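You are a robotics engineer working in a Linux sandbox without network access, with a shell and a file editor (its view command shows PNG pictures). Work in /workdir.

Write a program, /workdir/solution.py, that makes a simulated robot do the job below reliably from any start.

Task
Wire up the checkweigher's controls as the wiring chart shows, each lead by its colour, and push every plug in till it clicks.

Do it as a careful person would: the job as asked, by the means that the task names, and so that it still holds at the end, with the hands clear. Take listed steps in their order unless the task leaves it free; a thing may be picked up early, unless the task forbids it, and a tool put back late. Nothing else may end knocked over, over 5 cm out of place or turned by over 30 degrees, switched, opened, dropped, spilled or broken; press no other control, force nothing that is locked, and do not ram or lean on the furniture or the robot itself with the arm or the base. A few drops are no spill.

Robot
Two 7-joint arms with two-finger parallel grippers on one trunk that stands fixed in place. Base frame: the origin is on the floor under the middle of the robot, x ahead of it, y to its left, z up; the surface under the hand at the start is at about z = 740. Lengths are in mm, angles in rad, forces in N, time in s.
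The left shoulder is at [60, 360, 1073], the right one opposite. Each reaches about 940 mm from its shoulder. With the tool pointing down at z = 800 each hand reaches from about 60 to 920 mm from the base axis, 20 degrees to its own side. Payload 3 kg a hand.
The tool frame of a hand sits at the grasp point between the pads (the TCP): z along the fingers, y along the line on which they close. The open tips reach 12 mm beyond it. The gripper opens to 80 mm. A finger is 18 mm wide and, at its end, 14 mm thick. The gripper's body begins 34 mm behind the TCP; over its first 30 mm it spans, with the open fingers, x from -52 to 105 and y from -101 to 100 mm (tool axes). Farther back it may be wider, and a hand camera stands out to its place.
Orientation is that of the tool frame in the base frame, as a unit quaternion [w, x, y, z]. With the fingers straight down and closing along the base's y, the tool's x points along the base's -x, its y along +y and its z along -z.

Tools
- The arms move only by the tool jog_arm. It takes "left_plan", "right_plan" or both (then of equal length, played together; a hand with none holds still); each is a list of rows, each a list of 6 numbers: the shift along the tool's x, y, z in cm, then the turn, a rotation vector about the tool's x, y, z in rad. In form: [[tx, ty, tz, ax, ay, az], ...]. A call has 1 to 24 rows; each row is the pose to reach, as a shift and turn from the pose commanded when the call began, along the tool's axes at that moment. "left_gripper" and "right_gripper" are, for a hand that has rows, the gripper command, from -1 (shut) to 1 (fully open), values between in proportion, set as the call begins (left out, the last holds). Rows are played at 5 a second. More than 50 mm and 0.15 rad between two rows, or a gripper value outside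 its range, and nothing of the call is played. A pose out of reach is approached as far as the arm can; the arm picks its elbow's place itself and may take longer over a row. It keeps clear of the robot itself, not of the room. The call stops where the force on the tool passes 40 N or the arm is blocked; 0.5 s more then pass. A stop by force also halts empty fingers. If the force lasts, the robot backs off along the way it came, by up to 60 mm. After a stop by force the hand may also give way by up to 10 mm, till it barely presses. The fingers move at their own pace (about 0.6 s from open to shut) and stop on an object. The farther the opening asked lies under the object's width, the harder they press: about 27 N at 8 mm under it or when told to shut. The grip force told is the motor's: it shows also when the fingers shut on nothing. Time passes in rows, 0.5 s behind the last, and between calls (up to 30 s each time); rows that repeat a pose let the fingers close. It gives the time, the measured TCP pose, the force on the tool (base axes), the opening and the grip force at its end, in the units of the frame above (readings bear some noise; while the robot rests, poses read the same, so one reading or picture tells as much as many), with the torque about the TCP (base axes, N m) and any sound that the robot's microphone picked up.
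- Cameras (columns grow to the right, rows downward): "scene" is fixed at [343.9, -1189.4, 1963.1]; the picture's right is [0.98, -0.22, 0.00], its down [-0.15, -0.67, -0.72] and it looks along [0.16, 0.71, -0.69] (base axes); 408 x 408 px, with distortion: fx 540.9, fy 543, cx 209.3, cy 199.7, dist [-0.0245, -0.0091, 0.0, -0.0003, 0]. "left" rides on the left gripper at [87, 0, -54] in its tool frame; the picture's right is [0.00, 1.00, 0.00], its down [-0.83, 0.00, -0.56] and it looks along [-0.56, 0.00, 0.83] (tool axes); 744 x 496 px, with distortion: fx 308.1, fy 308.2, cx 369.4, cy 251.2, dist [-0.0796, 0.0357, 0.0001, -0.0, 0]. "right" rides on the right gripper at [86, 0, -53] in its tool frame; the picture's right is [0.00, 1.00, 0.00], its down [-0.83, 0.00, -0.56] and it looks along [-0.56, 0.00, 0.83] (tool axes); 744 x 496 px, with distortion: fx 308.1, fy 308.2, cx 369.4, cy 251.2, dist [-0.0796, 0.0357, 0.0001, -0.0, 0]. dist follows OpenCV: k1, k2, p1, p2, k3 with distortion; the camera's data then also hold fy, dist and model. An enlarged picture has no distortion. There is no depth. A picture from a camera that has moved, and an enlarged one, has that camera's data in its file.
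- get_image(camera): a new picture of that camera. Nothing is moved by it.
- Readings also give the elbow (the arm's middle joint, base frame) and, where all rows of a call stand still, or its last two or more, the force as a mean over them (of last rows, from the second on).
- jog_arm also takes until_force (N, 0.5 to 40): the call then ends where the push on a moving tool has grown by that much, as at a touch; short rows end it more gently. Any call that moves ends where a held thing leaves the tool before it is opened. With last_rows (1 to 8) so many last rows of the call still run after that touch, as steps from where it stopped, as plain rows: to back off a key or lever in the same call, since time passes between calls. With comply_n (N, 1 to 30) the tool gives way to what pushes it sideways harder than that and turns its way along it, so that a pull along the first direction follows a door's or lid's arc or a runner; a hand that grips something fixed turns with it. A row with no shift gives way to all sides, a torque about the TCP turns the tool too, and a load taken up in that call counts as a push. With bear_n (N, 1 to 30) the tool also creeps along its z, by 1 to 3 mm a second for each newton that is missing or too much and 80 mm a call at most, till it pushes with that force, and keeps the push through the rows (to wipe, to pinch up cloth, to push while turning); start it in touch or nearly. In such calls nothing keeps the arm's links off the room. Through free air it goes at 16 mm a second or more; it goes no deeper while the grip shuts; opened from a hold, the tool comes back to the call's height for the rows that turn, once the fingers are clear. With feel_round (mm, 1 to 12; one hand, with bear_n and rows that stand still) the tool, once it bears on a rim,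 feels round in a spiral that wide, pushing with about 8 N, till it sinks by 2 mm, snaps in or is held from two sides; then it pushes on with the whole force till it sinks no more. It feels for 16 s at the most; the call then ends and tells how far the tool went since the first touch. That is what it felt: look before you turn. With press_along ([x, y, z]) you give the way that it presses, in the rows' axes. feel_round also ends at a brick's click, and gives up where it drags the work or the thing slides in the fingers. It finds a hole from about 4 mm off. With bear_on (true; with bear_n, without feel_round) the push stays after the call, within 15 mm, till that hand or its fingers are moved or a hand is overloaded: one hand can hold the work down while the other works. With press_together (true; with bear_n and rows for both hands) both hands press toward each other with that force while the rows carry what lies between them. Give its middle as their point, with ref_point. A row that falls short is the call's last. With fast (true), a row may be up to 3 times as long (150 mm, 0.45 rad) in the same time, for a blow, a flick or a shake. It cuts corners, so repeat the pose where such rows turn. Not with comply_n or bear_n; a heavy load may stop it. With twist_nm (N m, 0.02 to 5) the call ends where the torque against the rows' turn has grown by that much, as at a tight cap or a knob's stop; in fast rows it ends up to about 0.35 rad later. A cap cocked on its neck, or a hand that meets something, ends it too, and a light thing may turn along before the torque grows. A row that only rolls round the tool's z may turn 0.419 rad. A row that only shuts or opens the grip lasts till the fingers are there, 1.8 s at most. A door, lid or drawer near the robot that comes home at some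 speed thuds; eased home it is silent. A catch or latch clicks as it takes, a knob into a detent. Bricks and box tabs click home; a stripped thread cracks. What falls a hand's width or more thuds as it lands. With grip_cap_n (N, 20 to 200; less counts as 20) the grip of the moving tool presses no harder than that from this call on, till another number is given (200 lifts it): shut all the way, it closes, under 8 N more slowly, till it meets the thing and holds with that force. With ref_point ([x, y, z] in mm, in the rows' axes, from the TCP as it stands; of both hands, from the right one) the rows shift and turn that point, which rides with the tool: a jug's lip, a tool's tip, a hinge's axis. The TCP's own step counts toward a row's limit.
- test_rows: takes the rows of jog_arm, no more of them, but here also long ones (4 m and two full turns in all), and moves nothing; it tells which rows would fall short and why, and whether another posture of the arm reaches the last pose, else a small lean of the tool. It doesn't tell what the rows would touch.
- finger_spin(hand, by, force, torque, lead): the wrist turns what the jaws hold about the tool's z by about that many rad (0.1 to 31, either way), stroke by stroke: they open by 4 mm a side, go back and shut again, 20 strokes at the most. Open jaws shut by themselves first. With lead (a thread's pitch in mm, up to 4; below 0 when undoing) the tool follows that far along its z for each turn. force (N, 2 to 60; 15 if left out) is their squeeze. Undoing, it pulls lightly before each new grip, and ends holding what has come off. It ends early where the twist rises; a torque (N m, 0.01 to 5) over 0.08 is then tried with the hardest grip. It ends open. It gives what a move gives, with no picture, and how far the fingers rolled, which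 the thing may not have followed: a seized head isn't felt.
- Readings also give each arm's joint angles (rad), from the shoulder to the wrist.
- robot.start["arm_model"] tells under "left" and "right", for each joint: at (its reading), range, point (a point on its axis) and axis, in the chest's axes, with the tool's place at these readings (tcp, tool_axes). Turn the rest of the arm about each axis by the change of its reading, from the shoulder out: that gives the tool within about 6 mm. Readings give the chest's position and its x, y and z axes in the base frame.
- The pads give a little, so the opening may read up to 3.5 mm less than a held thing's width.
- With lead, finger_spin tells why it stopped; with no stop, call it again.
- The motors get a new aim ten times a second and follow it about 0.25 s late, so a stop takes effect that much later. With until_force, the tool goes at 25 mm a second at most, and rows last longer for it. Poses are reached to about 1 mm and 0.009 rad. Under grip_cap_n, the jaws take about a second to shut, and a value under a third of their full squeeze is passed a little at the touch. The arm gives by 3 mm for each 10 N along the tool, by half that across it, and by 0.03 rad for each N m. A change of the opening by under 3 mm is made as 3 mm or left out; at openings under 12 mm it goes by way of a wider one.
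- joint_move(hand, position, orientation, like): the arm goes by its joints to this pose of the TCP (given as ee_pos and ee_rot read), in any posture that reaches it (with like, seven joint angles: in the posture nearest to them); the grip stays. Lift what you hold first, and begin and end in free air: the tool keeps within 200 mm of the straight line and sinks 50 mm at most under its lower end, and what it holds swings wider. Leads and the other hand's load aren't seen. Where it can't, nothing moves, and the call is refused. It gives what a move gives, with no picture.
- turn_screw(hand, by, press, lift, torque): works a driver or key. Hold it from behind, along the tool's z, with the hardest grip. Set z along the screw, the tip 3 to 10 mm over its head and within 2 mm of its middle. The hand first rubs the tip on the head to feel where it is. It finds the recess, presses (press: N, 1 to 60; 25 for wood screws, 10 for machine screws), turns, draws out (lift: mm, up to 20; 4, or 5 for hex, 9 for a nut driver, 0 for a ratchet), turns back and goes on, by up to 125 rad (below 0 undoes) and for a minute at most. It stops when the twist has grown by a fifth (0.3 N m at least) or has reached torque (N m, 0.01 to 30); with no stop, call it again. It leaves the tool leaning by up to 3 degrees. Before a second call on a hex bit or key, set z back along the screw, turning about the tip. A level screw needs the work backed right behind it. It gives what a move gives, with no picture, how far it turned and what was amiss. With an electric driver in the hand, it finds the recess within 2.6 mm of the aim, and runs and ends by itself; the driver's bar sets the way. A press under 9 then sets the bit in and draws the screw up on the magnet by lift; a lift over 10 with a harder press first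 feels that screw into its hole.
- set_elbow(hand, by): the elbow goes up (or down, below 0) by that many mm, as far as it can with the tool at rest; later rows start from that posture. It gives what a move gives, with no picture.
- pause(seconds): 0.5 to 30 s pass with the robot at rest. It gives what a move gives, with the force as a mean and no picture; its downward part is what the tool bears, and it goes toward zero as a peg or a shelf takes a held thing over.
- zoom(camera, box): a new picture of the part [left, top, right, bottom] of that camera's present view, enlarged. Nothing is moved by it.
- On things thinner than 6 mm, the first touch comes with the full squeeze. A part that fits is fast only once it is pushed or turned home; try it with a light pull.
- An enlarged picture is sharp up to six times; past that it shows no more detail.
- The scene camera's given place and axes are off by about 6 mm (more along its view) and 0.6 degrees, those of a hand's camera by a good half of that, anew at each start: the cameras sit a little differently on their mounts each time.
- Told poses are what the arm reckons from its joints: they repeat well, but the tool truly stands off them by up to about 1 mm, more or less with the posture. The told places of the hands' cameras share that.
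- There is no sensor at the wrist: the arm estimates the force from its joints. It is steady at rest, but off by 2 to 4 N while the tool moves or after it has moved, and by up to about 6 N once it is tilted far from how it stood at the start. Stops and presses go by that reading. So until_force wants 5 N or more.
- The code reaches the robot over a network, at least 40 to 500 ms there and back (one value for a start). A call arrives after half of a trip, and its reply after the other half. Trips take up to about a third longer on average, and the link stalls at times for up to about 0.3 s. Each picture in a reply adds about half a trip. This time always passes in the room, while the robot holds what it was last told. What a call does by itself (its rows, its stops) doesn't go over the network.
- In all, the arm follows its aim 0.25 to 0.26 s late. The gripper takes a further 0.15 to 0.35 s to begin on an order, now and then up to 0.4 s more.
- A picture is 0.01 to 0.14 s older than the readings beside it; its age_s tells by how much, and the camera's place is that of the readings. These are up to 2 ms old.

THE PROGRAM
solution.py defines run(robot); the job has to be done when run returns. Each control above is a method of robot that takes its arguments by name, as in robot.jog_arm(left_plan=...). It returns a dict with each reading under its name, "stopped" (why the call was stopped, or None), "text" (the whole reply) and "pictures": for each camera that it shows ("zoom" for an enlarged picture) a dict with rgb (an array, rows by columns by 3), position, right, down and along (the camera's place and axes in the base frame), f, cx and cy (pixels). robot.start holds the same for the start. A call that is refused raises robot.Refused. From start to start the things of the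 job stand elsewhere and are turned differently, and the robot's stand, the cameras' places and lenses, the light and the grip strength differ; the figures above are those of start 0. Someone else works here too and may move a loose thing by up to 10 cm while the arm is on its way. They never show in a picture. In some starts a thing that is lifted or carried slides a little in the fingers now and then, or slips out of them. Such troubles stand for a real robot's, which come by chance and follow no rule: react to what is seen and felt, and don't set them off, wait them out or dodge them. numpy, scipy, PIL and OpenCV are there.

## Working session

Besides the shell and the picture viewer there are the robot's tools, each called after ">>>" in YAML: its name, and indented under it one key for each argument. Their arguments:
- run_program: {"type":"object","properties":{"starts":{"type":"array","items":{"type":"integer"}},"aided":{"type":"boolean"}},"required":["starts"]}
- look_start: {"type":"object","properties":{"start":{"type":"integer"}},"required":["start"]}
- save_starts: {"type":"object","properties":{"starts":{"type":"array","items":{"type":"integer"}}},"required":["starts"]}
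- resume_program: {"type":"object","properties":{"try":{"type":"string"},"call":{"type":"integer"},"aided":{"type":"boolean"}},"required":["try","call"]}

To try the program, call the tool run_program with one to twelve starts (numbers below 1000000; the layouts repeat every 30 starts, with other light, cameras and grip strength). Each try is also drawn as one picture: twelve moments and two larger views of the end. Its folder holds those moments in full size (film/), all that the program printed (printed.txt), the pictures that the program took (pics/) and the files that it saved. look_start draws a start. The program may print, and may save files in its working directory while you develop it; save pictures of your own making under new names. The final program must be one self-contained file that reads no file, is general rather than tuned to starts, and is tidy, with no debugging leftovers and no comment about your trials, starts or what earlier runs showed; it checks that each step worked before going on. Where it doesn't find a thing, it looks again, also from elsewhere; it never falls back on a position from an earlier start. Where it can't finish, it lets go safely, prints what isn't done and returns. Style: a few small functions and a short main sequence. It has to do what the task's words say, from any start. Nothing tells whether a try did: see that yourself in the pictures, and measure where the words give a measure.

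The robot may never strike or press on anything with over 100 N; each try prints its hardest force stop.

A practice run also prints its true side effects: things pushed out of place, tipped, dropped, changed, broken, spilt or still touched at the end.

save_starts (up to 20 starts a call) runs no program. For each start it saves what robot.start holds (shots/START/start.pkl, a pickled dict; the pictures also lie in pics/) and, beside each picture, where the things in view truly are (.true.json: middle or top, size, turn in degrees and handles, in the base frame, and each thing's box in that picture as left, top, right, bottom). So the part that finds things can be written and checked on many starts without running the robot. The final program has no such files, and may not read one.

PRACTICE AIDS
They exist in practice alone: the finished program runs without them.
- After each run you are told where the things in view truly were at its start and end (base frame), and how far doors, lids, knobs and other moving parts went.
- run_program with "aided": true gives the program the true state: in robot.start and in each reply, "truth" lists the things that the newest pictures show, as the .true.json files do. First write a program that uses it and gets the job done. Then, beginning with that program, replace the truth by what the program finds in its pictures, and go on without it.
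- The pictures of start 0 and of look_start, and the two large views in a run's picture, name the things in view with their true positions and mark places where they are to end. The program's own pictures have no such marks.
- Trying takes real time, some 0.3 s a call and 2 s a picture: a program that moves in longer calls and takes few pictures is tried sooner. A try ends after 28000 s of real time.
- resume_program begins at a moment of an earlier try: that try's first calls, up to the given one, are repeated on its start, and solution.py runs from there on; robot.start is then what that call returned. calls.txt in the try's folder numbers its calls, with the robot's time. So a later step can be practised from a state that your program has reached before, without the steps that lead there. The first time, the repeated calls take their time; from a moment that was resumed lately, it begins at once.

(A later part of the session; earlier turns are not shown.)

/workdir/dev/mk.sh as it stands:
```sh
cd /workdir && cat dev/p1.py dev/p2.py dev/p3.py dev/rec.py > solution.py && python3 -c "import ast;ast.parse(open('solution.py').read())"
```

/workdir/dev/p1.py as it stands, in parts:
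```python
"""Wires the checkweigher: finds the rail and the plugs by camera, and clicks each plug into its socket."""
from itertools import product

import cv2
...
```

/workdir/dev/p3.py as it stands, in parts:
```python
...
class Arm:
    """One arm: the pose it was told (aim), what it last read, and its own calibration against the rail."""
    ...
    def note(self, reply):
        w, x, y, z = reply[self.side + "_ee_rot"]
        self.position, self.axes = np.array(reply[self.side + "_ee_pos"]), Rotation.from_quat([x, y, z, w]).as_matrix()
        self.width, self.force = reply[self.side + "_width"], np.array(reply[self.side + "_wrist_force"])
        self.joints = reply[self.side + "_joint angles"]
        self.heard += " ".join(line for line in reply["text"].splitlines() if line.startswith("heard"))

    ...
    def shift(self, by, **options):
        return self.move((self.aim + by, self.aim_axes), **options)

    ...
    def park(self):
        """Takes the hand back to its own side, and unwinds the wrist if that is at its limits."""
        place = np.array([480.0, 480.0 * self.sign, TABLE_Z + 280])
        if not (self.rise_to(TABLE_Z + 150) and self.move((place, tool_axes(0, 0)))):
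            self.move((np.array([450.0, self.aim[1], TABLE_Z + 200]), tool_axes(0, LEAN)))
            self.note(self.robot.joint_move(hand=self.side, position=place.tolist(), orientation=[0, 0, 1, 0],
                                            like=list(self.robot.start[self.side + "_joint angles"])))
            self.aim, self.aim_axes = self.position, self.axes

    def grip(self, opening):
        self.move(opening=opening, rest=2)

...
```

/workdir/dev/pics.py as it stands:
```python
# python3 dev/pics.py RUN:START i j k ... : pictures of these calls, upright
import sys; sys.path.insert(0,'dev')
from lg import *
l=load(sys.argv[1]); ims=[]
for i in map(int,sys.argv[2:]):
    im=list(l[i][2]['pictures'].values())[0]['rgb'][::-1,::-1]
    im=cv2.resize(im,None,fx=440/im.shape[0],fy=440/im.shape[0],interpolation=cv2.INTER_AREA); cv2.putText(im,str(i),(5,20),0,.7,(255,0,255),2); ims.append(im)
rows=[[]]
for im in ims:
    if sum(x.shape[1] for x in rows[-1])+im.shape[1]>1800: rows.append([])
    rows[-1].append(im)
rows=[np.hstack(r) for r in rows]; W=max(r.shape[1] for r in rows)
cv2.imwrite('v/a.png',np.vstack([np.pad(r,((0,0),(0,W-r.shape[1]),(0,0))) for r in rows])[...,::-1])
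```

```bash
cd /workdir; python3 dev/sm.py 21 | grep -v "entry" | sed 's/the force on the tool changed.*line, as f[a-z ]*/touch/' | cut -c1-150
```

```text
===== 021_start37 #274 
#37   held [-0.1 1.1 0.1] 0.02 0.54 13.60 blue  < blue reject valve right >
#57   held [-0.1 1.2 0.3] 0.15 0.51 13.80 blue  < blue port 4 right >
#80   held [-1.0 1.2 0.1] 3.51 0.56 13.60 green  < green port 1 left >
#82   before [-3.3 1.3 0.2] [-0.3 0.7 -0.7]  < green port 1 left >
#121   held [-0.3 1.3 0.1] -0.12 0.57 13.60 yellow  < yellow photo eye left >
#130  seen yellow [-77.2 191.8] 12.06 0.29 0.37  <  >
#138    ! [] stopped in row 13 (left hand): touch< yellow port 2 left >
#138   grasp [0.2 -0.2 14.2] 22.60 [-0.4 0.3 1.8]  < yellow port 2 left >
#154   held [2.7 0.9 0.1] -0.41 0.50 13.80 yellow  < yellow port 2 left >
#177   held [0.2 1.1 -1.3] 0.47 0.47 13.60 red  < red port 3 right >
#227  seen black [-125.8 -235.8] 27.33 0.46 0.31  <  >
#239   held [1.0 1.1 -0.7] 0.18 0.48 13.60 black  < black port 5 right >
#251  check reject valve [-0.8 0.1 0.0] -0.47 0.45 blue  <  >
#265  check load cell [-2.2 1.9 0.0] -3.05 0.48 green  <  >
#269    ! pushed again load cell 2.17 True 0.62 [-25.3 -1.3 4.8] 13.60  < black port 5 right >
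#274  check photo eye [-0.9 0.5 0.0] 0.40 0.50 yellow  <  >
===== 021_start38 #253 
#137   grasp [-0.1 -0.7 1.5] 13.70 [-3.2 -0.6 6.7]  < yellow port 2 left >
#164   held [-4.5 -0.1 -0.9] 0.63 0.55 13.30 red  < red port 3 right >
#184   held [-2.9 -0.0 -0.1] 1.18 0.57 13.50 red  < red belt encoder right >
===== 021_start41 #289 
#37   held [-0.6 -1.3 0.4] 0.40 0.63 13.40 blue  < blue reject valve right >
#57   held [-0.7 -1.3 -0.2] 0.38 0.59 13.10 blue  < blue port 4 right >
#164   held [-1.3 -1.1 2.3] -6.48 0.57 13.40 red  < red port 3 right >
#202    ! [] stopped in row 3 (right hand): touch< black port 5 right >
#203   grasp [-0.5 -0.9 3.1] 13.40 [-1.0 -0.5 2.9]  < black port 5 right >
#207   held [0.4 -1.1 -3.4] 0.55 0.51 13.40 black  < black port 5 right >
#210    ! [] stopped in row 7 (right hand): touch< black port 5 right >
#227   held [0.8 -1.3 -0.4] -0.15 0.54 13.40 black  < black port 5 right >
#257  check belt encoder [-1.6 -0.5 0.0] -0.56 0.50 red  <  >
#261    ! pushed again belt encoder 1.62 True 0.01 [-23.6 -0.1 6.8] 13.40  < black warning beacon right >
#266  check reject valve [-1.7 0.2 0.0] 1.60 0.48 blue  <  >
#270    ! pushed again reject valve 1.67 True 0.46 [-21.3 0.5 5.0] 13.10  < black warning beacon right >
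===== 021_start44 #292 
#164   held [-5.4 -0.1 -0.3] -1.08 0.56 13.40 red  < red port 3 right >
#194  seen black [-152.2 -159.0] 5.22 0.26 0.29  <  >
#197  seen black [-154.4 -165.6] -11.54 0.31 0.31  <  >
#207   grasp [0.2 0.8 2.5] 4.80 [-0.8 2.4 7.7]  < black port 5 right >
#220   grasp [0.5 0.1 1.0] 13.40 [1.9 -0.5 8.8]  < black port 5 right >
#224   held [-6.9 -0.3 -1.3] -0.38 0.48 13.40 black  < black port 5 right >
#244   held [0.4 -0.0 0.7] -2.57 0.60 13.20 black  < black port 5 right >
#276  check reject valve [-0.8 0.1 0.0] -0.11 0.45 blue  <  >
===== 021_start45 #273 
#139    ! steep route [0.211, 0.265, 0.182, 2.517, 1.785, 0.14, -2.208]  < yellow port 2 left >
#164   held [-7.1 0.6 0.1] 0.83 0.47 13.40 red  < red port 3 right >
#179    ! [] stopped in row 3 (right hand): touch< red port 3 right >
#180   grasp [0.5 0.7 2.5] 13.40 [-0.8 1.3 2.4]  < red port 3 right >
#184   held [-0.2 0.4 -2.5] 0.01 0.45 13.40 red  < red port 3 right >
===== 021_start46 #272 
#95    ! [] stopped in row 3 (left hand): touch< green load cell left >
#96   grasp [-0.6 -0.6 2.9] 13.20 [1.1 -1.1 2.1]  < green load cell left >
#100   held [-0.2 0.7 -2.9] 0.30 0.60 13.20 green  < green load cell left >
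#184   held [7.2 0.8 0.6] 0.75 0.55 13.20 red  < red belt encoder right >
#187    ! [] stopped in row 7 (right hand): touch< red belt encoder right >
#224   held [0.4 1.2 1.0] 0.65 0.55 13.50 black  < black warning beacon right >
#236   close [-185.9 -202.3] 57.33 0.53  < black port 5 right >
#256  check reject valve [-1.0 0.2 0.0] 0.28 0.47 blue  <  >
===== 021_start47 #296 
#97   grasp [0.2 -1.1 0.9] 0.00 [0.2 0.6 -0.4]  < green port 1 left >
#105   close [-144.3 -45.7] -67.17 0.47  < green port 1 left >
#113   held [7.3 -0.6 0.7] 0.30 0.58 13.50 green  < green port 1 left >
#220   held [-1.6 -1.1 0.2] 0.90 0.55 13.50 red  < red belt encoder right >
#279  check port 4 [-1.8 -0.1 0.0] 0.13 0.46 blue  <  >
#283    ! pushed again port 4 1.78 True 0.32 [-26.4 11.0 5.3] 13.30  < black port 5 right >
===== 021_start48 #257 
#253  check port 1 [-0.8 -0.0 0.0] 0.17 0.40 green  <  >
===== 021_start49 #282 
#140    ! []  OUT OF REACH  < yellow port 2 left >
#239   close [-190.9 -229.4] 59.82 0.56  < black port 5 right >
#267  check port 3 [-1.4 0.4 0.0] 0.71 0.42 red  <  >
#271    ! pushed again port 3 1.42 True 0.67 [-25.2 3.2 5.3] 12.90  < black port 5 right >
===== 021_start66 #300 
#98    ! steep route [-1.852, -0.642, 2.353, 2.347, 1.731, 0.14, -0.932]  < green load cell left >
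#160    ! [] stopped in row 13 (left hand): touch< red port 3 left >
#160   grasp [-0.5 0.4 13.4] 22.80 [-2.2 1.4 0.9]  < red port 3 left >
#213  seen black [-167.3 -173.6] -2.47 0.27 0.33  <  >
#220    ! [] stopped in row 3 (right hand): touch< black port 5 right >
#221   grasp [-0.0 1.3 3.7] 13.10 [-0.1 0.2 0.7]  < black port 5 right >
#225   held [-0.1 1.4 -3.4] 0.71 0.45 13.10 black  < black port 5 right >
#228    ! [] stopped in row 7 (right hand): touch< black port 5 right >
#240    ! [] stopped in row 3 (right hand): touch< black port 5 right >
#241   grasp [0.8 0.5 3.0] 13.10 [1.4 1.9 1.8]  < black port 5 right >
#245   held [-0.6 0.8 -2.9] 0.21 0.52 13.10 black  < black port 5 right >
#265   held [1.4 1.2 0.4] 3.33 0.58 13.30 black  < black warning beacon right >
#283  check port 4 [-1.5 1.0 0.0] -2.09 0.43 blue  <  >
#287    ! pushed again port 4 1.45 True 1.47 [-23.7 3.5 4.2] 13.30  < black warning beacon right >
===== 021_start73 #290 
#100   held [0.2 -1.1 0.0] -0.30 0.60 13.20 green  < green load cell left >
#178    ! [] stopped in row 11 (right hand): the force on the tool changed by as much as was asked; the commanded pose now lies on the row's line, as 
#178   grasp [-1.6 -1.1 12.0] 22.70 [-3.0 -1.9 1.0]  < red port 3 right >
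#188    ! [] stopped in row 17 (right hand): the force on the tool changed by as much as was asked; the commanded pose now lies on the row's line, as 
#188   grasp [0.6 -1.5 13.5] 22.70 [-4.5 -2.0 0.5]  < red port 3 right >
#198    ! [] stopped in row 18 (right hand): the force on the tool changed by as much as was asked; the commanded pose now lies on the row's line, as 
#198   grasp [-4.3 4.7 6.0] 22.90 [-0.6 1.3 1.9]  < red port 3 right >
#267  check reject valve [-3.8 0.0 0.0] 0.69 0.44 blue  <  >
#271    ! pushed again reject valve 3.80 True 3.10 [-19.8 3.7 3.8] 13.40  < black port 5 right >
#288  check load cell [-0.9 -0.2 0.0] 0.15 0.49 green  <  >
===== 021_start75 #281 
#139    ! steep route [0.124, 0.278, 0.276, 2.503, 1.827, 0.103, -2.236]  < yellow port 2 left >
#164   held [-6.7 -0.6 -0.4] 0.58 0.42 13.50 red  < red port 3 right >
#205   held [-1.3 -0.6 -2.3] 2.81 0.53 13.30 red  < red belt encoder right >
#260  check port 5 [-0.1 0.2 0.0] 0.28 0.32 black  <  >
#266  check port 3 [-1.3 0.4 0.0] 0.60 0.48 red  <  >
#270    ! pushed again port 3 1.30 True 0.67 [-25.0 7.8 5.3] 13.30  < black port 5 right >
```

```bash
cd /workdir; python3 dev/lg.py 21:73 175 210 | cut -c1-210; python3 dev/lg.py 21:73 267 274 | cut -c1-200; awk -F'[# ]' '$2>=168 && $2<=215' runs/021_start73/dbg.txt | cut -c1-120; python3 dev/pics.py 21:73 175 176 185 195 205 267
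```

```text
175 get_image {'camera': 'right'}
176 zoom {'camera': 'right', 'box': [311, 110, 446, 245]}
177 295.6 7 {'right_gripper': np.float64(-0.42500000000000004)} [644.1, -229.0, 784.7] [-0.8, 0.7, 0.3] 23.1  [] []
178 298.4 11 {'until_force': 7} [646.2, -215.2, 767.7] [-3.0, -1.9, 1.0] 22.7 stopped in row 11 (right hand): the force on the tool changed by as much as was asked; the [] []
179 299.3 2 {'right_gripper': np.float64(-0.42500000000000004)} [646.6, -214.3, 767.8] [-4.4, -1.8, -0.2] 22.4  [] []
180 300.9 5 {} [613.1, -204.8, 844.4] [-0.2, -1.1, -0.1] 23.1  [] []
181 302.8 7 {'right_gripper': 1.0} [520.6, -152.1, 928.6] [0.0, -1.6, 0.1] 80.1  [] []
182 get_image {'camera': 'right'}
183 zoom {'camera': 'right', 'box': [267, 240, 377, 350]}
184 306.8 8 {'right_gripper': 1.0} [673.5, -186.6, 876.6] [-1.4, -1.2, 1.0] 80.1  [] []
185 get_image {'camera': 'right'}
186 zoom {'camera': 'right', 'box': [269, 109, 404, 244]}
187 311.4 7 {'right_gripper': np.float64(-0.42500000000000004)} [640.7, -242.4, 784.2] [-0.5, 0.3, 0.1] 23.3  [] []
188 315.4 17 {'until_force': 7} [648.7, -209.0, 769.2] [-4.5, -2.0, 0.5] 22.7 stopped in row 17 (right hand): the force on the tool changed by as much as was asked; the [] []
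189 316.3 2 {'right_gripper': np.float64(-0.42500000000000004)} [648.6, -208.8, 769.2] [-3.7, -2.3, 0.0] 22.4  [] []
190 317.9 5 {} [614.5, -197.1, 845.6] [1.0, 1.0, -0.9] 23.3  [] []
191 319.8 7 {'right_gripper': 1.0} [519.6, -151.0, 929.0] [1.1, -0.9, 0.9] 80.1  [] []
192 get_image {'camera': 'right'}
193 zoom {'camera': 'right', 'box': [270, 240, 380, 350]}
194 323.7 8 {'right_gripper': 1.0} [662.3, -226.0, 877.4] [1.2, -1.2, 1.4] 80.1  [] []
195 get_image {'camera': 'right'}
196 zoom {'camera': 'right', 'box': [346, 110, 481, 245]}
197 327.9 7 {'right_gripper': np.float64(-0.42500000000000004)} [651.6, -163.4, 784.3] [0.0, -0.4, -0.9] 23.1  [] []
198 332.2 18 {'until_force': 7} [643.5, -195.2, 761.7] [-0.6, 1.3, 1.9] 22.9 stopped in row 18 (right hand): the force on the tool changed by as much as was asked; the [] []
199 333.1 2 {'right_gripper': np.float64(-0.42500000000000004)} [643.6, -195.3, 761.7] [-1.0, 1.8, 2.3] 22.9  [] []
200 334.7 5 {} [608.9, -187.9, 836.9] [-0.8, 0.2, 0.3] 23.1  [] []
201 336.7 7 {'right_gripper': 1.0} [519.1, -156.4, 928.3] [-1.0, -1.3, 0.9] 80.1  [] []
202 get_image {'camera': 'right'}
203 zoom {'camera': 'right', 'box': [236, 236, 346, 346]}
204 340.5 8 {'right_gripper': 1.0} [657.9, -248.6, 875.7] [0.4, 0.6, 0.3] 80.1  [] []
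205 get_image {'camera': 'right'}
206 zoom {'camera': 'right', 'box': [311, 110, 447, 246]}
207 344.8 7 {'right_gripper': np.float64(-0.42500000000000004)} [626.2, -235.9, 783.4] [1.1, 1.9, -1.5] 22.4  [] []
208 347.9 13 {'until_force': 7} [642.8, -240.7, 759.4] [-0.2, 0.4, 0.6] 22.4  [] []
209 349.1 3 {'until_force': 7} [642.8, -240.5, 754.8] [-2.1, -0.5, 4.8] 22.7  [] []
210 350.4 2 {'right_gripper': -1.0} [642.5, -240.7, 754.7] [-0.3, -1.2, 4.3] 13.6  [] []
267 zoom {'camera': 'right', 'box': [318, 172, 438, 292]}
268 441.1 6 {'right_gripper': -0.375} [682.2, -199.9, 809.1] [1.3, 2.2, -0.6] 25.1  [] []
269 442.9 6 {'until_force': 8} [682.7, -200.1, 786.5] [-0.2, 1.1, -0.4] 25.1  [] []
270 444.2 2 {'right_gripper': -1.0} [682.5, -199.3, 786.6] [-0.4, 3.8, -0.5] 13.4  [] []
271 445.8 5 {} [685.2, -199.0, 786.7] [-19.8, 3.7, 3.8] 13.4  [] []
272 446.8 2 {} [685.3, -199.1, 786.5] [-3.5, 3.5, 0.7] 13.4  [] []
273 448.5 2 {'right_gripper': -0.375} [685.3, -199.1, 786.5] [0.0, 0.9, -0.4] 25.3  [] []
274 450.1 5 {} [650.0, -200.6, 863.2] [0.7, 0.9, -2.0] 25.3  [] []
#173  seen red [-59.8 -193.4] -14.31 0.85 0.43
#173 red port 3 right
#176   close [-59.7 -195.1] -15.33 0.49
#176   entry 0 -15 covered 166.03 -> 14.28
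#178    ! [] stopped in row 11 (right hand): the force on the tool changed by as much as was asked; the commanded pose n
#178   grasp [-1.6 -1.1 12.0] 22.70 [-3.0 -1.9 1.0]
#183  seen red [-59.0 -186.3] -16.74 0.83 0.45
#183 red port 3 right
#186   close [-59.4 -188.5] -13.90 0.50
#186   entry 0 -37 covered 161.86 -> -0.00
#188    ! [] stopped in row 17 (right hand): the force on the tool changed by as much as was asked; the commanded pose n
#188   grasp [0.6 -1.5 13.5] 22.70 [-4.5 -2.0 0.5]
#193  seen red [-58.2 -179.8] -9.93 0.48 0.41
#193 red port 3 right
#196   close [-59.6 -180.9] -13.96 0.48
#196   entry -6 33 covered 166.64 -> 25.42
#198    ! [] stopped in row 18 (right hand): the force on the tool changed by as much as was asked; the commanded pose n
#198   grasp [-4.3 4.7 6.0] 22.90 [-0.6 1.3 1.9]
#203  seen red [-65.1 -219.4] -26.42 0.94 0.45
#203 red port 3 right
#206   close [-65.0 -221.1] -25.99 0.52
#206   entry -17 -3 covered 0.00 -> 40.12
#210   grasp [-0.2 -0.9 -1.0] 13.60 [-0.3 -1.2 4.3]
#214   held [-1.4 -0.3 1.7] -0.65 0.58 13.40 red
```

View /workdir/v/a.png

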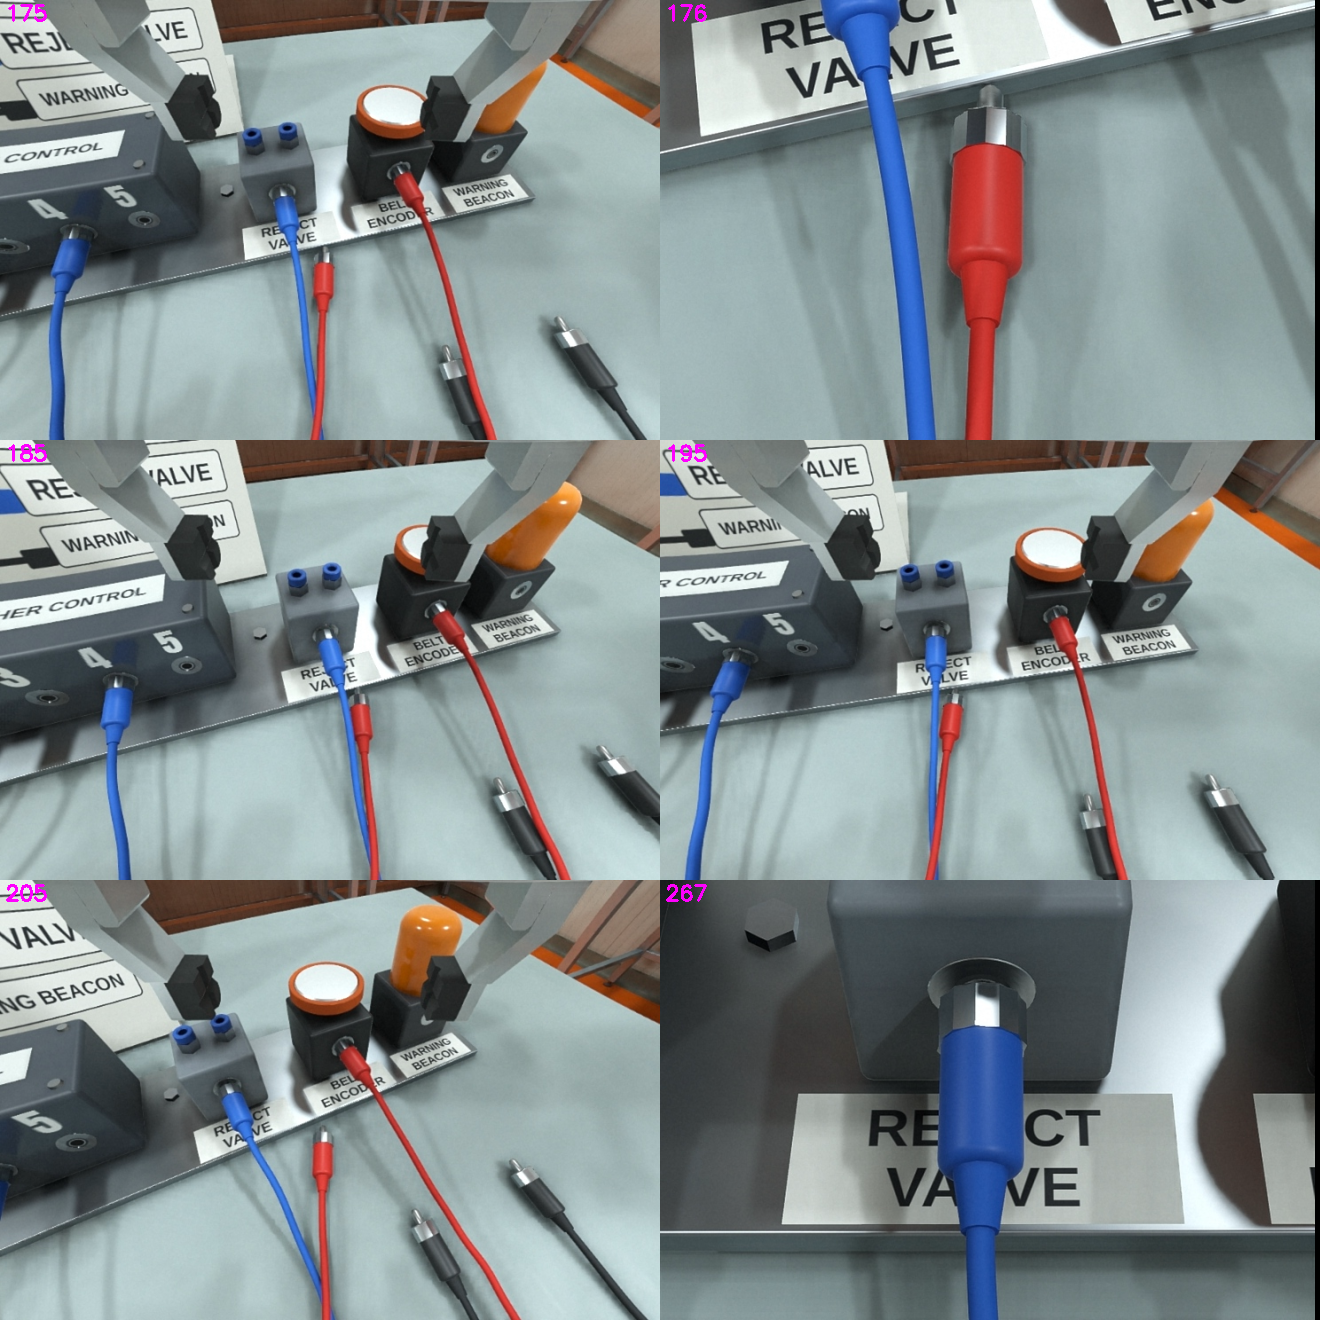

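```bash
cd /workdir; python3 dev/lg.py 21:73 38 42 | cut -c1-200; cat dev/p1.py dev/p2.py dev/p3.py > solution.py; cat >> solution.py <<'E'


def run(robot):
    side = "left" if robot.start["left_ee_pos"][2] < 900 else "right"
    arm = Arm(robot, side)
    X = np.array([1.0, 0, 0])
    def step(d, tag=""):
        arm.heard = ""
        arm.shift(d * X, step=3, rest=3)
        print(tag, d, "aim %.1f" % arm.aim[0], arm.position, arm.force, arm.width, arm.heard)
    print(side, arm.position, arm.force)
    step(0, "rest")
    for back in (4, 6, 8, 10):
        x0 = arm.aim[0]
        for k in range(back):
            step(-1.0, "pull")
        while arm.force[0] > -26 and arm.aim[0] < x0 + 9:
            step(1.0, "push")
        step(x0 - arm.aim[0], "relax")
E
```

```text
38 82.4 8 {} [673.5, -199.5, 787.7] [1.0, 0.2, -1.6] 13.6  [] []
39 83.2 1 {} [674.9, -199.8, 788.6] [1.2, 0.8, -0.4] 13.6  [] []
40 85.3 8 {} [687.6, -199.0, 787.9] [-24.0, -1.9, 5.5] 13.4  ['heard: snap'] []
41 86.3 2 {} [687.6, -199.1, 787.8] [-4.7, 1.3, 0.4] 13.4  [] []
42 87.9 2 {'right_gripper': -0.375} [687.6, -199.0, 787.9] [-1.1, -0.8, 0.3] 25.3  [] []
```

>>> resume_program:
  try: "021_start73"
  call: 41

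```text
start 73: the program ran to its end; ended at 217 s after 95 calls; force stops 0; side effects: weigher blue lead b is still touched; picture: runs/022_start73/film.png
truly, at the start (base frame, mm): green lead middle [490.0, 90.0, 743.0]; green plug middle [609.0, 145.0, 747.0], turned -82.0 degrees; green plug middle [618.0, 65.0, 747.0], turned -85.0 degrees; yellow lead middle [457.0, 203.0, 743.0]; yellow plug middle [565.0, 274.0, 747.0], turned -73.0 degrees; yellow plug middle [590.0, 195.0, 747.0], turned -80.0 degrees; red lead middle [468.0, -104.0, 744.0]; red plug middle [598.0, -122.0, 747.0], turned -115.0 degrees; red plug middle [561.0, -197.0, 747.0], turned -116.0 degrees; blue lead middle [488.0, -25.0, 744.0]; blue plug middle [612.0, 15.0, 747.0], turned -90.0 degrees; blue plug middle [612.0, -69.0, 747.0], turned -91.0 degrees; black lead middle [438.0, -313.0, 743.0]; black plug middle [565.0, -278.0, 747.0], turned -93.0 degrees; black plug middle [560.0, -362.0, 747.0], turned -93.0 degrees
truly, at the end (base frame, mm): green lead middle [490.0, 90.0, 743.0]; green plug middle [609.0, 145.0, 747.0], turned -82.0 degrees; green plug middle [618.0, 65.0, 747.0], turned -85.0 degrees; yellow lead middle [457.0, 203.0, 743.0]; yellow plug middle [565.0, 274.0, 747.0], turned -73.0 degrees; yellow plug middle [590.0, 195.0, 747.0], turned -80.0 degrees; red lead middle [510.0, -174.0, 745.0]; red plug middle [634.0, -234.0, 748.0], turned -118.0 degrees; red plug middle [595.0, -239.0, 747.0], turned -105.0 degrees; blue lead middle [549.0, -126.0, 750.0]; blue plug middle [619.0, 13.0, 747.0], turned -55.0 degrees; blue plug middle [695.0, -200.0, 780.0], turned -90.0 degrees; black lead middle [438.0, -313.0, 743.0]; black plug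 middle [565.0, -278.0, 747.0], turned -93.0 degrees; black plug middle [560.0, -362.0, 747.0], turned -93.0 degrees; wiring chart middle [925.0, 41.0, 873.0], turned -88.0 degrees
-0.5] 13.4 
push 1.0 aim 691.6 [ 688.  -199.2  788.1] [-13.    0.    0.1] 13.4 
push 1.0 aim 692.6 [ 688.  -199.2  788.1] [-14.8   0.7   0.4] 13.4 
push 1.0 aim 693.6 [ 688.1 -199.1  788.2] [-18.8   0.    1.2] 13.4 
push 1.0 aim 694.6 [ 688.1 -199.1  788.2] [-21.3  -1.3   1.9] 13.4 
push 1.0 aim 695.6 [ 688.1 -199.1  788.2] [-23.   -0.6   2.2] 13.4 
push 1.0 aim 696.6 [ 688.2 -199.   788.3] [-27.1  -1.    3.1] 13.4 
relax -9.0 aim 687.6 [ 688.  -199.1  788. ] [-1.9  2.5 -2.4] 13.4 
pull -1.0 aim 686.6 [ 688.  -199.1  788. ] [ 2.2  2.9 -3.3] 13.4 
pull -1.0 aim 685.6 [ 688.  -199.1  788. ] [ 7.1  3.6 -5.8] 13.4 
pull -1.0 aim 684.6 [ 688.  -199.1  788. ] [ 7.   3.7 -5.8] 13.4 
pull -1.0 aim 683.6 [ 687.6 -199.1  788. ] [ 9.5  3.4 -4.9] 13.4 
pull -1.0 aim 682.6 [ 687.  -199.   787.9] [ 9.6  3.4 -4.3] 13.4 
pull -1.0 aim 681.6 [ 684.7 -199.3  787.9] [10.1  2.8 -4.1] 13.4 
pull -1.0 aim 680.6 [ 684.2 -199.3  787.8] [10.5  3.1 -2.3] 13.4 
pull -1.0 aim 679.6 [ 680.5 -199.2  787.8] [ 0.9  3.5 -1.9] 13.4 heard: pop
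pull -1.0 aim 678.6 [ 679.2 -199.1  788.1] [ 0.5  3.1 -0.7] 13.4 
pull -1.0 aim 677.6 [ 678.7 -199.   788.1] [ 0.3  3.1 -1. ] 13.4 
push 1.0 aim 678.6 [ 678.7 -199.   788.1] [ 0.3  3.1 -1. ] 13.4 
push 1.0 aim 679.6 [ 679.8 -199.1  788.1] [-1.6  2.1 -0.6] 13.4 
push 1.0 aim 680.6 [ 680.2 -199.1  788.1] [-2.9  1.5 -0.3] 13.4 
push 1.0 aim 681.6 [ 680.6 -199.3  787.9] [-4.5  2.5 -0.9] 13.4 
push 1.0 aim 682.6 [ 680.9 -199.3  787.9] [-5.7  2.4 -0.5] 13.4 
push 1.0 aim 683.6 [ 682.1 -199.2  787.9] [-6.9  2.4 -0.4] 13.4 
push 1.0 aim 684.6 [ 682.5 -199.1  788. ] [-8.4  1.1  0.5] 13.4 
push 1.0 aim 685.6 [ 682.8 -199.1  787.9] [-9.7  1.8  1.1] 13.4 
push 1.0 aim 686.6 [ 683.3 -198.9  788.1] [-12.    0.5   1.7] 13.4 
push 1.0 aim 687.6 [ 683.7 -199.   788.1] [-13.3   1.2   2. ] 13.4 
push 1.0 aim 688.6 [ 684.  -199.   787.9] [-14.3   1.    2.2] 13.4 
push 1.0 aim 689.6 [ 687.6 -199.2  788.2] [-9.2  2.7  1. ] 13.4 heard: snap
push 1.0 aim 690.6 [ 687.9 -199.2  788.2] [-11.    2.4   1.8] 13.4 
push 1.0 aim 691.6 [ 687.9 -199.1  788.3] [-14.1   1.    2.6] 13.4 
push 1.0 aim 692.6 [ 687.9 -199.1  788.3] [-15.8   1.8   2.8] 13.4 
push 1.0 aim 693.6 [ 688.  -199.1  788.3] [-20.    1.4   3.7] 13.4 
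push 1.0 aim 694.6 [ 688.  -199.   788.4] [-22.5   0.    4.3] 13.4 
push 1.0 aim 695.6 [ 688.  -199.1  788.4] [-24.3   0.8   4.6] 13.4 
push 1.0 aim 696.6 [ 688.1 -199.   788.4] [-28.2   0.5   5.6] 13.4 
relax -9.0 aim 687.6 [ 687.9 -199.1  788.2] [-2.7  3.5  0.1] 13.4
```

```bash
cd /workdir; cat runs/022_start73/printed.txt | grep -v "^push.*688\.[0-9 ] .*13.4 $" | head -70
```

```text
right [ 687.6 -199.1  788.1] [-4.7  1.3  0.4]
rest 0 aim 687.6 [ 687.6 -199.1  788.1] [-4.9  1.2  0.6] 13.4 
pull -1.0 aim 686.6 [ 687.6 -199.1  788.1] [-3.2  0.8  0.3] 13.4 
pull -1.0 aim 685.6 [ 687.5 -199.1  788.1] [ 1.   1.5 -0.5] 13.4 
pull -1.0 aim 684.6 [ 687.5 -199.1  788. ] [ 5.1  2.2 -1.2] 13.4 
pull -1.0 aim 683.6 [ 687.4 -199.1  788. ] [ 7.2  3.5 -2. ] 13.4 
push 1.0 aim 684.6 [ 687.4 -199.1  788.1] [ 5.   2.3 -1.4] 13.4 
push 1.0 aim 685.6 [ 687.4 -199.1  788.1] [ 1.1  1.8 -0.5] 13.4 
push 1.0 aim 686.6 [ 687.4 -199.1  788.1] [-0.7  2.5 -0.3] 13.4 
push 1.0 aim 687.6 [ 687.4 -199.1  788.1] [-3.2  1.2  0.2] 13.4 
push 1.0 aim 689.6 [ 687.7 -199.1  788.2] [-11.2  -0.2   2.1] 13.4 
push 1.0 aim 690.6 [ 687.7 -199.1  788.2] [-11.3  -0.2   2.1] 13.4 
push 1.0 aim 691.6 [ 687.8 -199.1  788.2] [-15.7  -0.6   3. ] 13.4 
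push 1.0 aim 692.6 [ 687.8 -199.1  788.3] [-19.9  -1.2   4. ] 13.4 
push 1.0 aim 693.6 [ 687.8 -199.1  788.3] [-19.9  -1.2   4. ] 13.4 
push 1.0 aim 694.6 [ 687.9 -199.1  788.3] [-24.1  -1.7   4.8] 13.4 
push 1.0 aim 695.6 [ 687.9 -199.1  788.3] [-28.1  -2.2   5.7] 13.4 
relax -8.0 aim 687.6 [ 687.8 -199.2  788. ] [-3.   1.1  0.3] 13.4 
pull -1.0 aim 686.6 [ 687.7 -199.2  788. ] [ 0.9  1.8 -0.7] 13.4 
pull -1.0 aim 685.6 [ 687.7 -199.2  788. ] [ 0.8  1.7 -0.7] 13.4 
pull -1.0 aim 684.6 [ 687.7 -199.3  788. ] [ 5.8  2.6 -3.2] 13.4 
pull -1.0 aim 683.6 [ 687.1 -199.3  788. ] [ 7.7  3.  -2.8] 13.4 
pull -1.0 aim 682.6 [ 686.5 -199.2  787.7] [ 7.9  2.6 -4. ] 13.4 
pull -1.0 aim 681.6 [ 685.7 -199.4  788. ] [ 8.4  2.7 -2.4] 13.4 
push 1.0 aim 682.6 [ 685.8 -199.5  788. ] [ 6.6  2.9 -3.5] 13.4 
push 1.0 aim 683.6 [ 685.7 -199.5  788. ] [ 1.4  2.1 -1.1] 13.4 
push 1.0 aim 684.6 [ 685.7 -199.5  788. ] [ 1.5  2.1 -1.1] 13.4 
push 1.0 aim 685.6 [ 685.8 -199.5  788. ] [-2.9  1.6 -0.1] 13.4 
push 1.0 aim 686.6 [ 685.8 -199.4  788.1] [-5.4  0.4  0.5] 13.4 
push 1.0 aim 687.6 [ 685.9 -199.4  788.1] [-9.1 -0.3  1.3] 13.4 
push 1.0 aim 689.6 [ 687.3 -199.3  787.8] [-10.    0.7   1.4] 13.4 
push 1.0 aim 690.6 [ 687.6 -199.3  787.8] [-10.4   0.5   1.8] 13.4 
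push 1.0 aim 691.6 [ 687.7 -199.3  787.9] [-15.5  -0.4   2.8] 13.4 
push 1.0 aim 692.6 [ 687.7 -199.2  787.9] [-18.   -1.7   3.5] 13.4 
push 1.0 aim 693.6 [ 687.8 -199.2  787.9] [-19.7  -1.    3.8] 13.4 
push 1.0 aim 694.6 [ 687.8 -199.2  787.9] [-23.7  -1.3   4.6] 13.4 
push 1.0 aim 695.6 [ 687.9 -199.1  787.9] [-26.1  -2.7   5.2] 13.4 
relax -8.0 aim 687.6 [ 687.7 -199.2  787.8] [-2.6  1.8  0.1] 13.4 
pull -1.0 aim 686.6 [ 687.7 -199.2  787.8] [ 2.2  2.5 -2.4] 13.4 
pull -1.0 aim 685.6 [ 687.7 -199.2  787.8] [ 2.1  2.5 -2.5] 13.4 
pull -1.0 aim 684.6 [ 687.6 -199.3  787.7] [ 6.   2.8 -1.7] 13.4 
pull -1.0 aim 683.6 [ 686.9 -199.6  787.9] [ 8.   3.4 -3.4] 13.4 
pull -1.0 aim 682.6 [ 686.3 -199.2  787.7] [ 8.1  2.9 -2.7] 13.2 
pull -1.0 aim 681.6 [ 685.3 -199.3  787.8] [ 8.   3.2 -4.1] 13.2 
pull -1.0 aim 680.6 [ 684.  -199.4  787.7] [ 9.2  3.5 -4.4] 13.2 
pull -1.0 aim 679.6 [ 680.2 -199.5  787.8] [-1.4  1.1 -3.9] 13.4 heard: pop
push 1.0 aim 680.6 [ 680.5 -199.4  787.7] [-3.8 -0.1 -1.7] 13.4 
push 1.0 aim 681.6 [ 680.8 -199.6  787.9] [-4.7  1.  -2.9] 13.4 
push 1.0 aim 682.6 [ 681.6 -199.3  787.8] [-5.4  0.2 -0.8] 13.4 
push 1.0 aim 683.6 [ 682.  -199.2  787.8] [-6.4  1.1 -2. ] 13.4 
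push 1.0 aim 684.6 [ 682.3 -199.3  787.7] [-7.   0.6 -0.5] 13.4 
push 1.0 aim 685.6 [ 682.7 -199.4  787.7] [-8.2  1.4  0.5] 13.4 
push 1.0 aim 686.6 [ 683.1 -199.2  788. ] [-11.    0.3   1.3] 13.4 
push 1.0 aim 687.6 [ 683.6 -199.3  788. ] [-13.2   1.7   1.4] 13.4 
push 1.0 aim 688.6 [ 686.8 -199.3  787.8] [-7.8  1.  -0.3] 13.4 heard: snap
push 1.0 aim 689.6 [ 687.9 -199.3  788.1] [-8.   1.9 -1.2] 13.4 
push 1.0 aim 690.6 [ 687.9 -199.3  788.1] [-10.6   1.5  -0.5] 13.4 
relax -9.0 aim 687.6 [ 688.  -199.1  788. ] [-1.9  2.5 -2.4] 13.4 
pull -1.0 aim 686.6 [ 688.  -199.1  788. ] [ 2.2  2.9 -3.3] 13.4 
pull -1.0 aim 685.6 [ 688.  -199.1  788. ] [ 7.1  3.6 -5.8] 13.4 
pull -1.0 aim 684.6 [ 688.  -199.1  788. ] [ 7.   3.7 -5.8] 13.4 
pull -1.0 aim 683.6 [ 687.6 -199.1  788. ] [ 9.5  3.4 -4.9] 13.4 
pull -1.0 aim 682.6 [ 687.  -199.   787.9] [ 9.6  3.4 -4.3] 13.4 
pull -1.0 aim 681.6 [ 684.7 -199.3  787.9] [10.1  2.8 -4.1] 13.4 
pull -1.0 aim 680.6 [ 684.2 -199.3  787.8] [10.5  3.1 -2.3] 13.4 
pull -1.0 aim 679.6 [ 680.5 -199.2  787.8] [ 0.9  3.5 -1.9] 13.4 heard: pop
pull -1.0 aim 678.6 [ 679.2 -199.1  788.1] [ 0.5  3.1 -0.7] 13.4 
pull -1.0 aim 677.6 [ 678.7 -199.   788.1] [ 0.3  3.1 -1. ] 13.4 
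push 1.0 aim 678.6 [ 678.7 -199.   788.1] [ 0.3  3.1 -1. ] 13.4 
push 1.0 aim 679.6 [ 679.8 -199.1  788.1] [-1.6  2.1 -0.6] 13.4 
```

```bash
cd /workdir; python3 - <<'E'
s=open('dev/p3.py').read()
old=s[s.index('            self.note(self.robot.joint_move('):s.index('    def grip(self')]
new='''            with suppress(self.robot.Refused):
                self.note(self.robot.joint_move(hand=self.side, position=place.tolist(), orientation=[0, 0, 1, 0],
                                                like=list(self.robot.start[self.side + "_joint angles"])))
            self.aim, self.aim_axes = self.position, self.axes

'''
s=s.replace(old,new); open('dev/p3.py','w').write(s)
s=open('dev/p1.py').read()
s=s.replace('from itertools import product\n','from contextlib import suppress\nfrom itertools import product\n'); open('dev/p1.py','w').write(s)
E
sh dev/mk.sh; grep -n -A12 "def park" solution.py
```

```text
405:    def park(self):
406-        """Takes the hand back to its own side, and unwinds the wrist if that is at its limits."""
407-        place = np.array([480.0, 480.0 * self.sign, TABLE_Z + 280])
408-        if not (self.rise_to(TABLE_Z + 150) and self.move((place, tool_axes(0, 0)))):
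409-            self.move((np.array([450.0, self.aim[1], TABLE_Z + 200]), tool_axes(0, LEAN)))
410-            with suppress(self.robot.Refused):
411-                self.note(self.robot.joint_move(hand=self.side, position=place.tolist(), orientation=[0, 0, 1, 0],
412-                                                like=list(self.robot.start[self.side + "_joint angles"])))
413-            self.aim, self.aim_axes = self.position, self.axes
414-
415-    def grip(self, opening):
416-        self.move(opening=opening, rest=2)
417-
```

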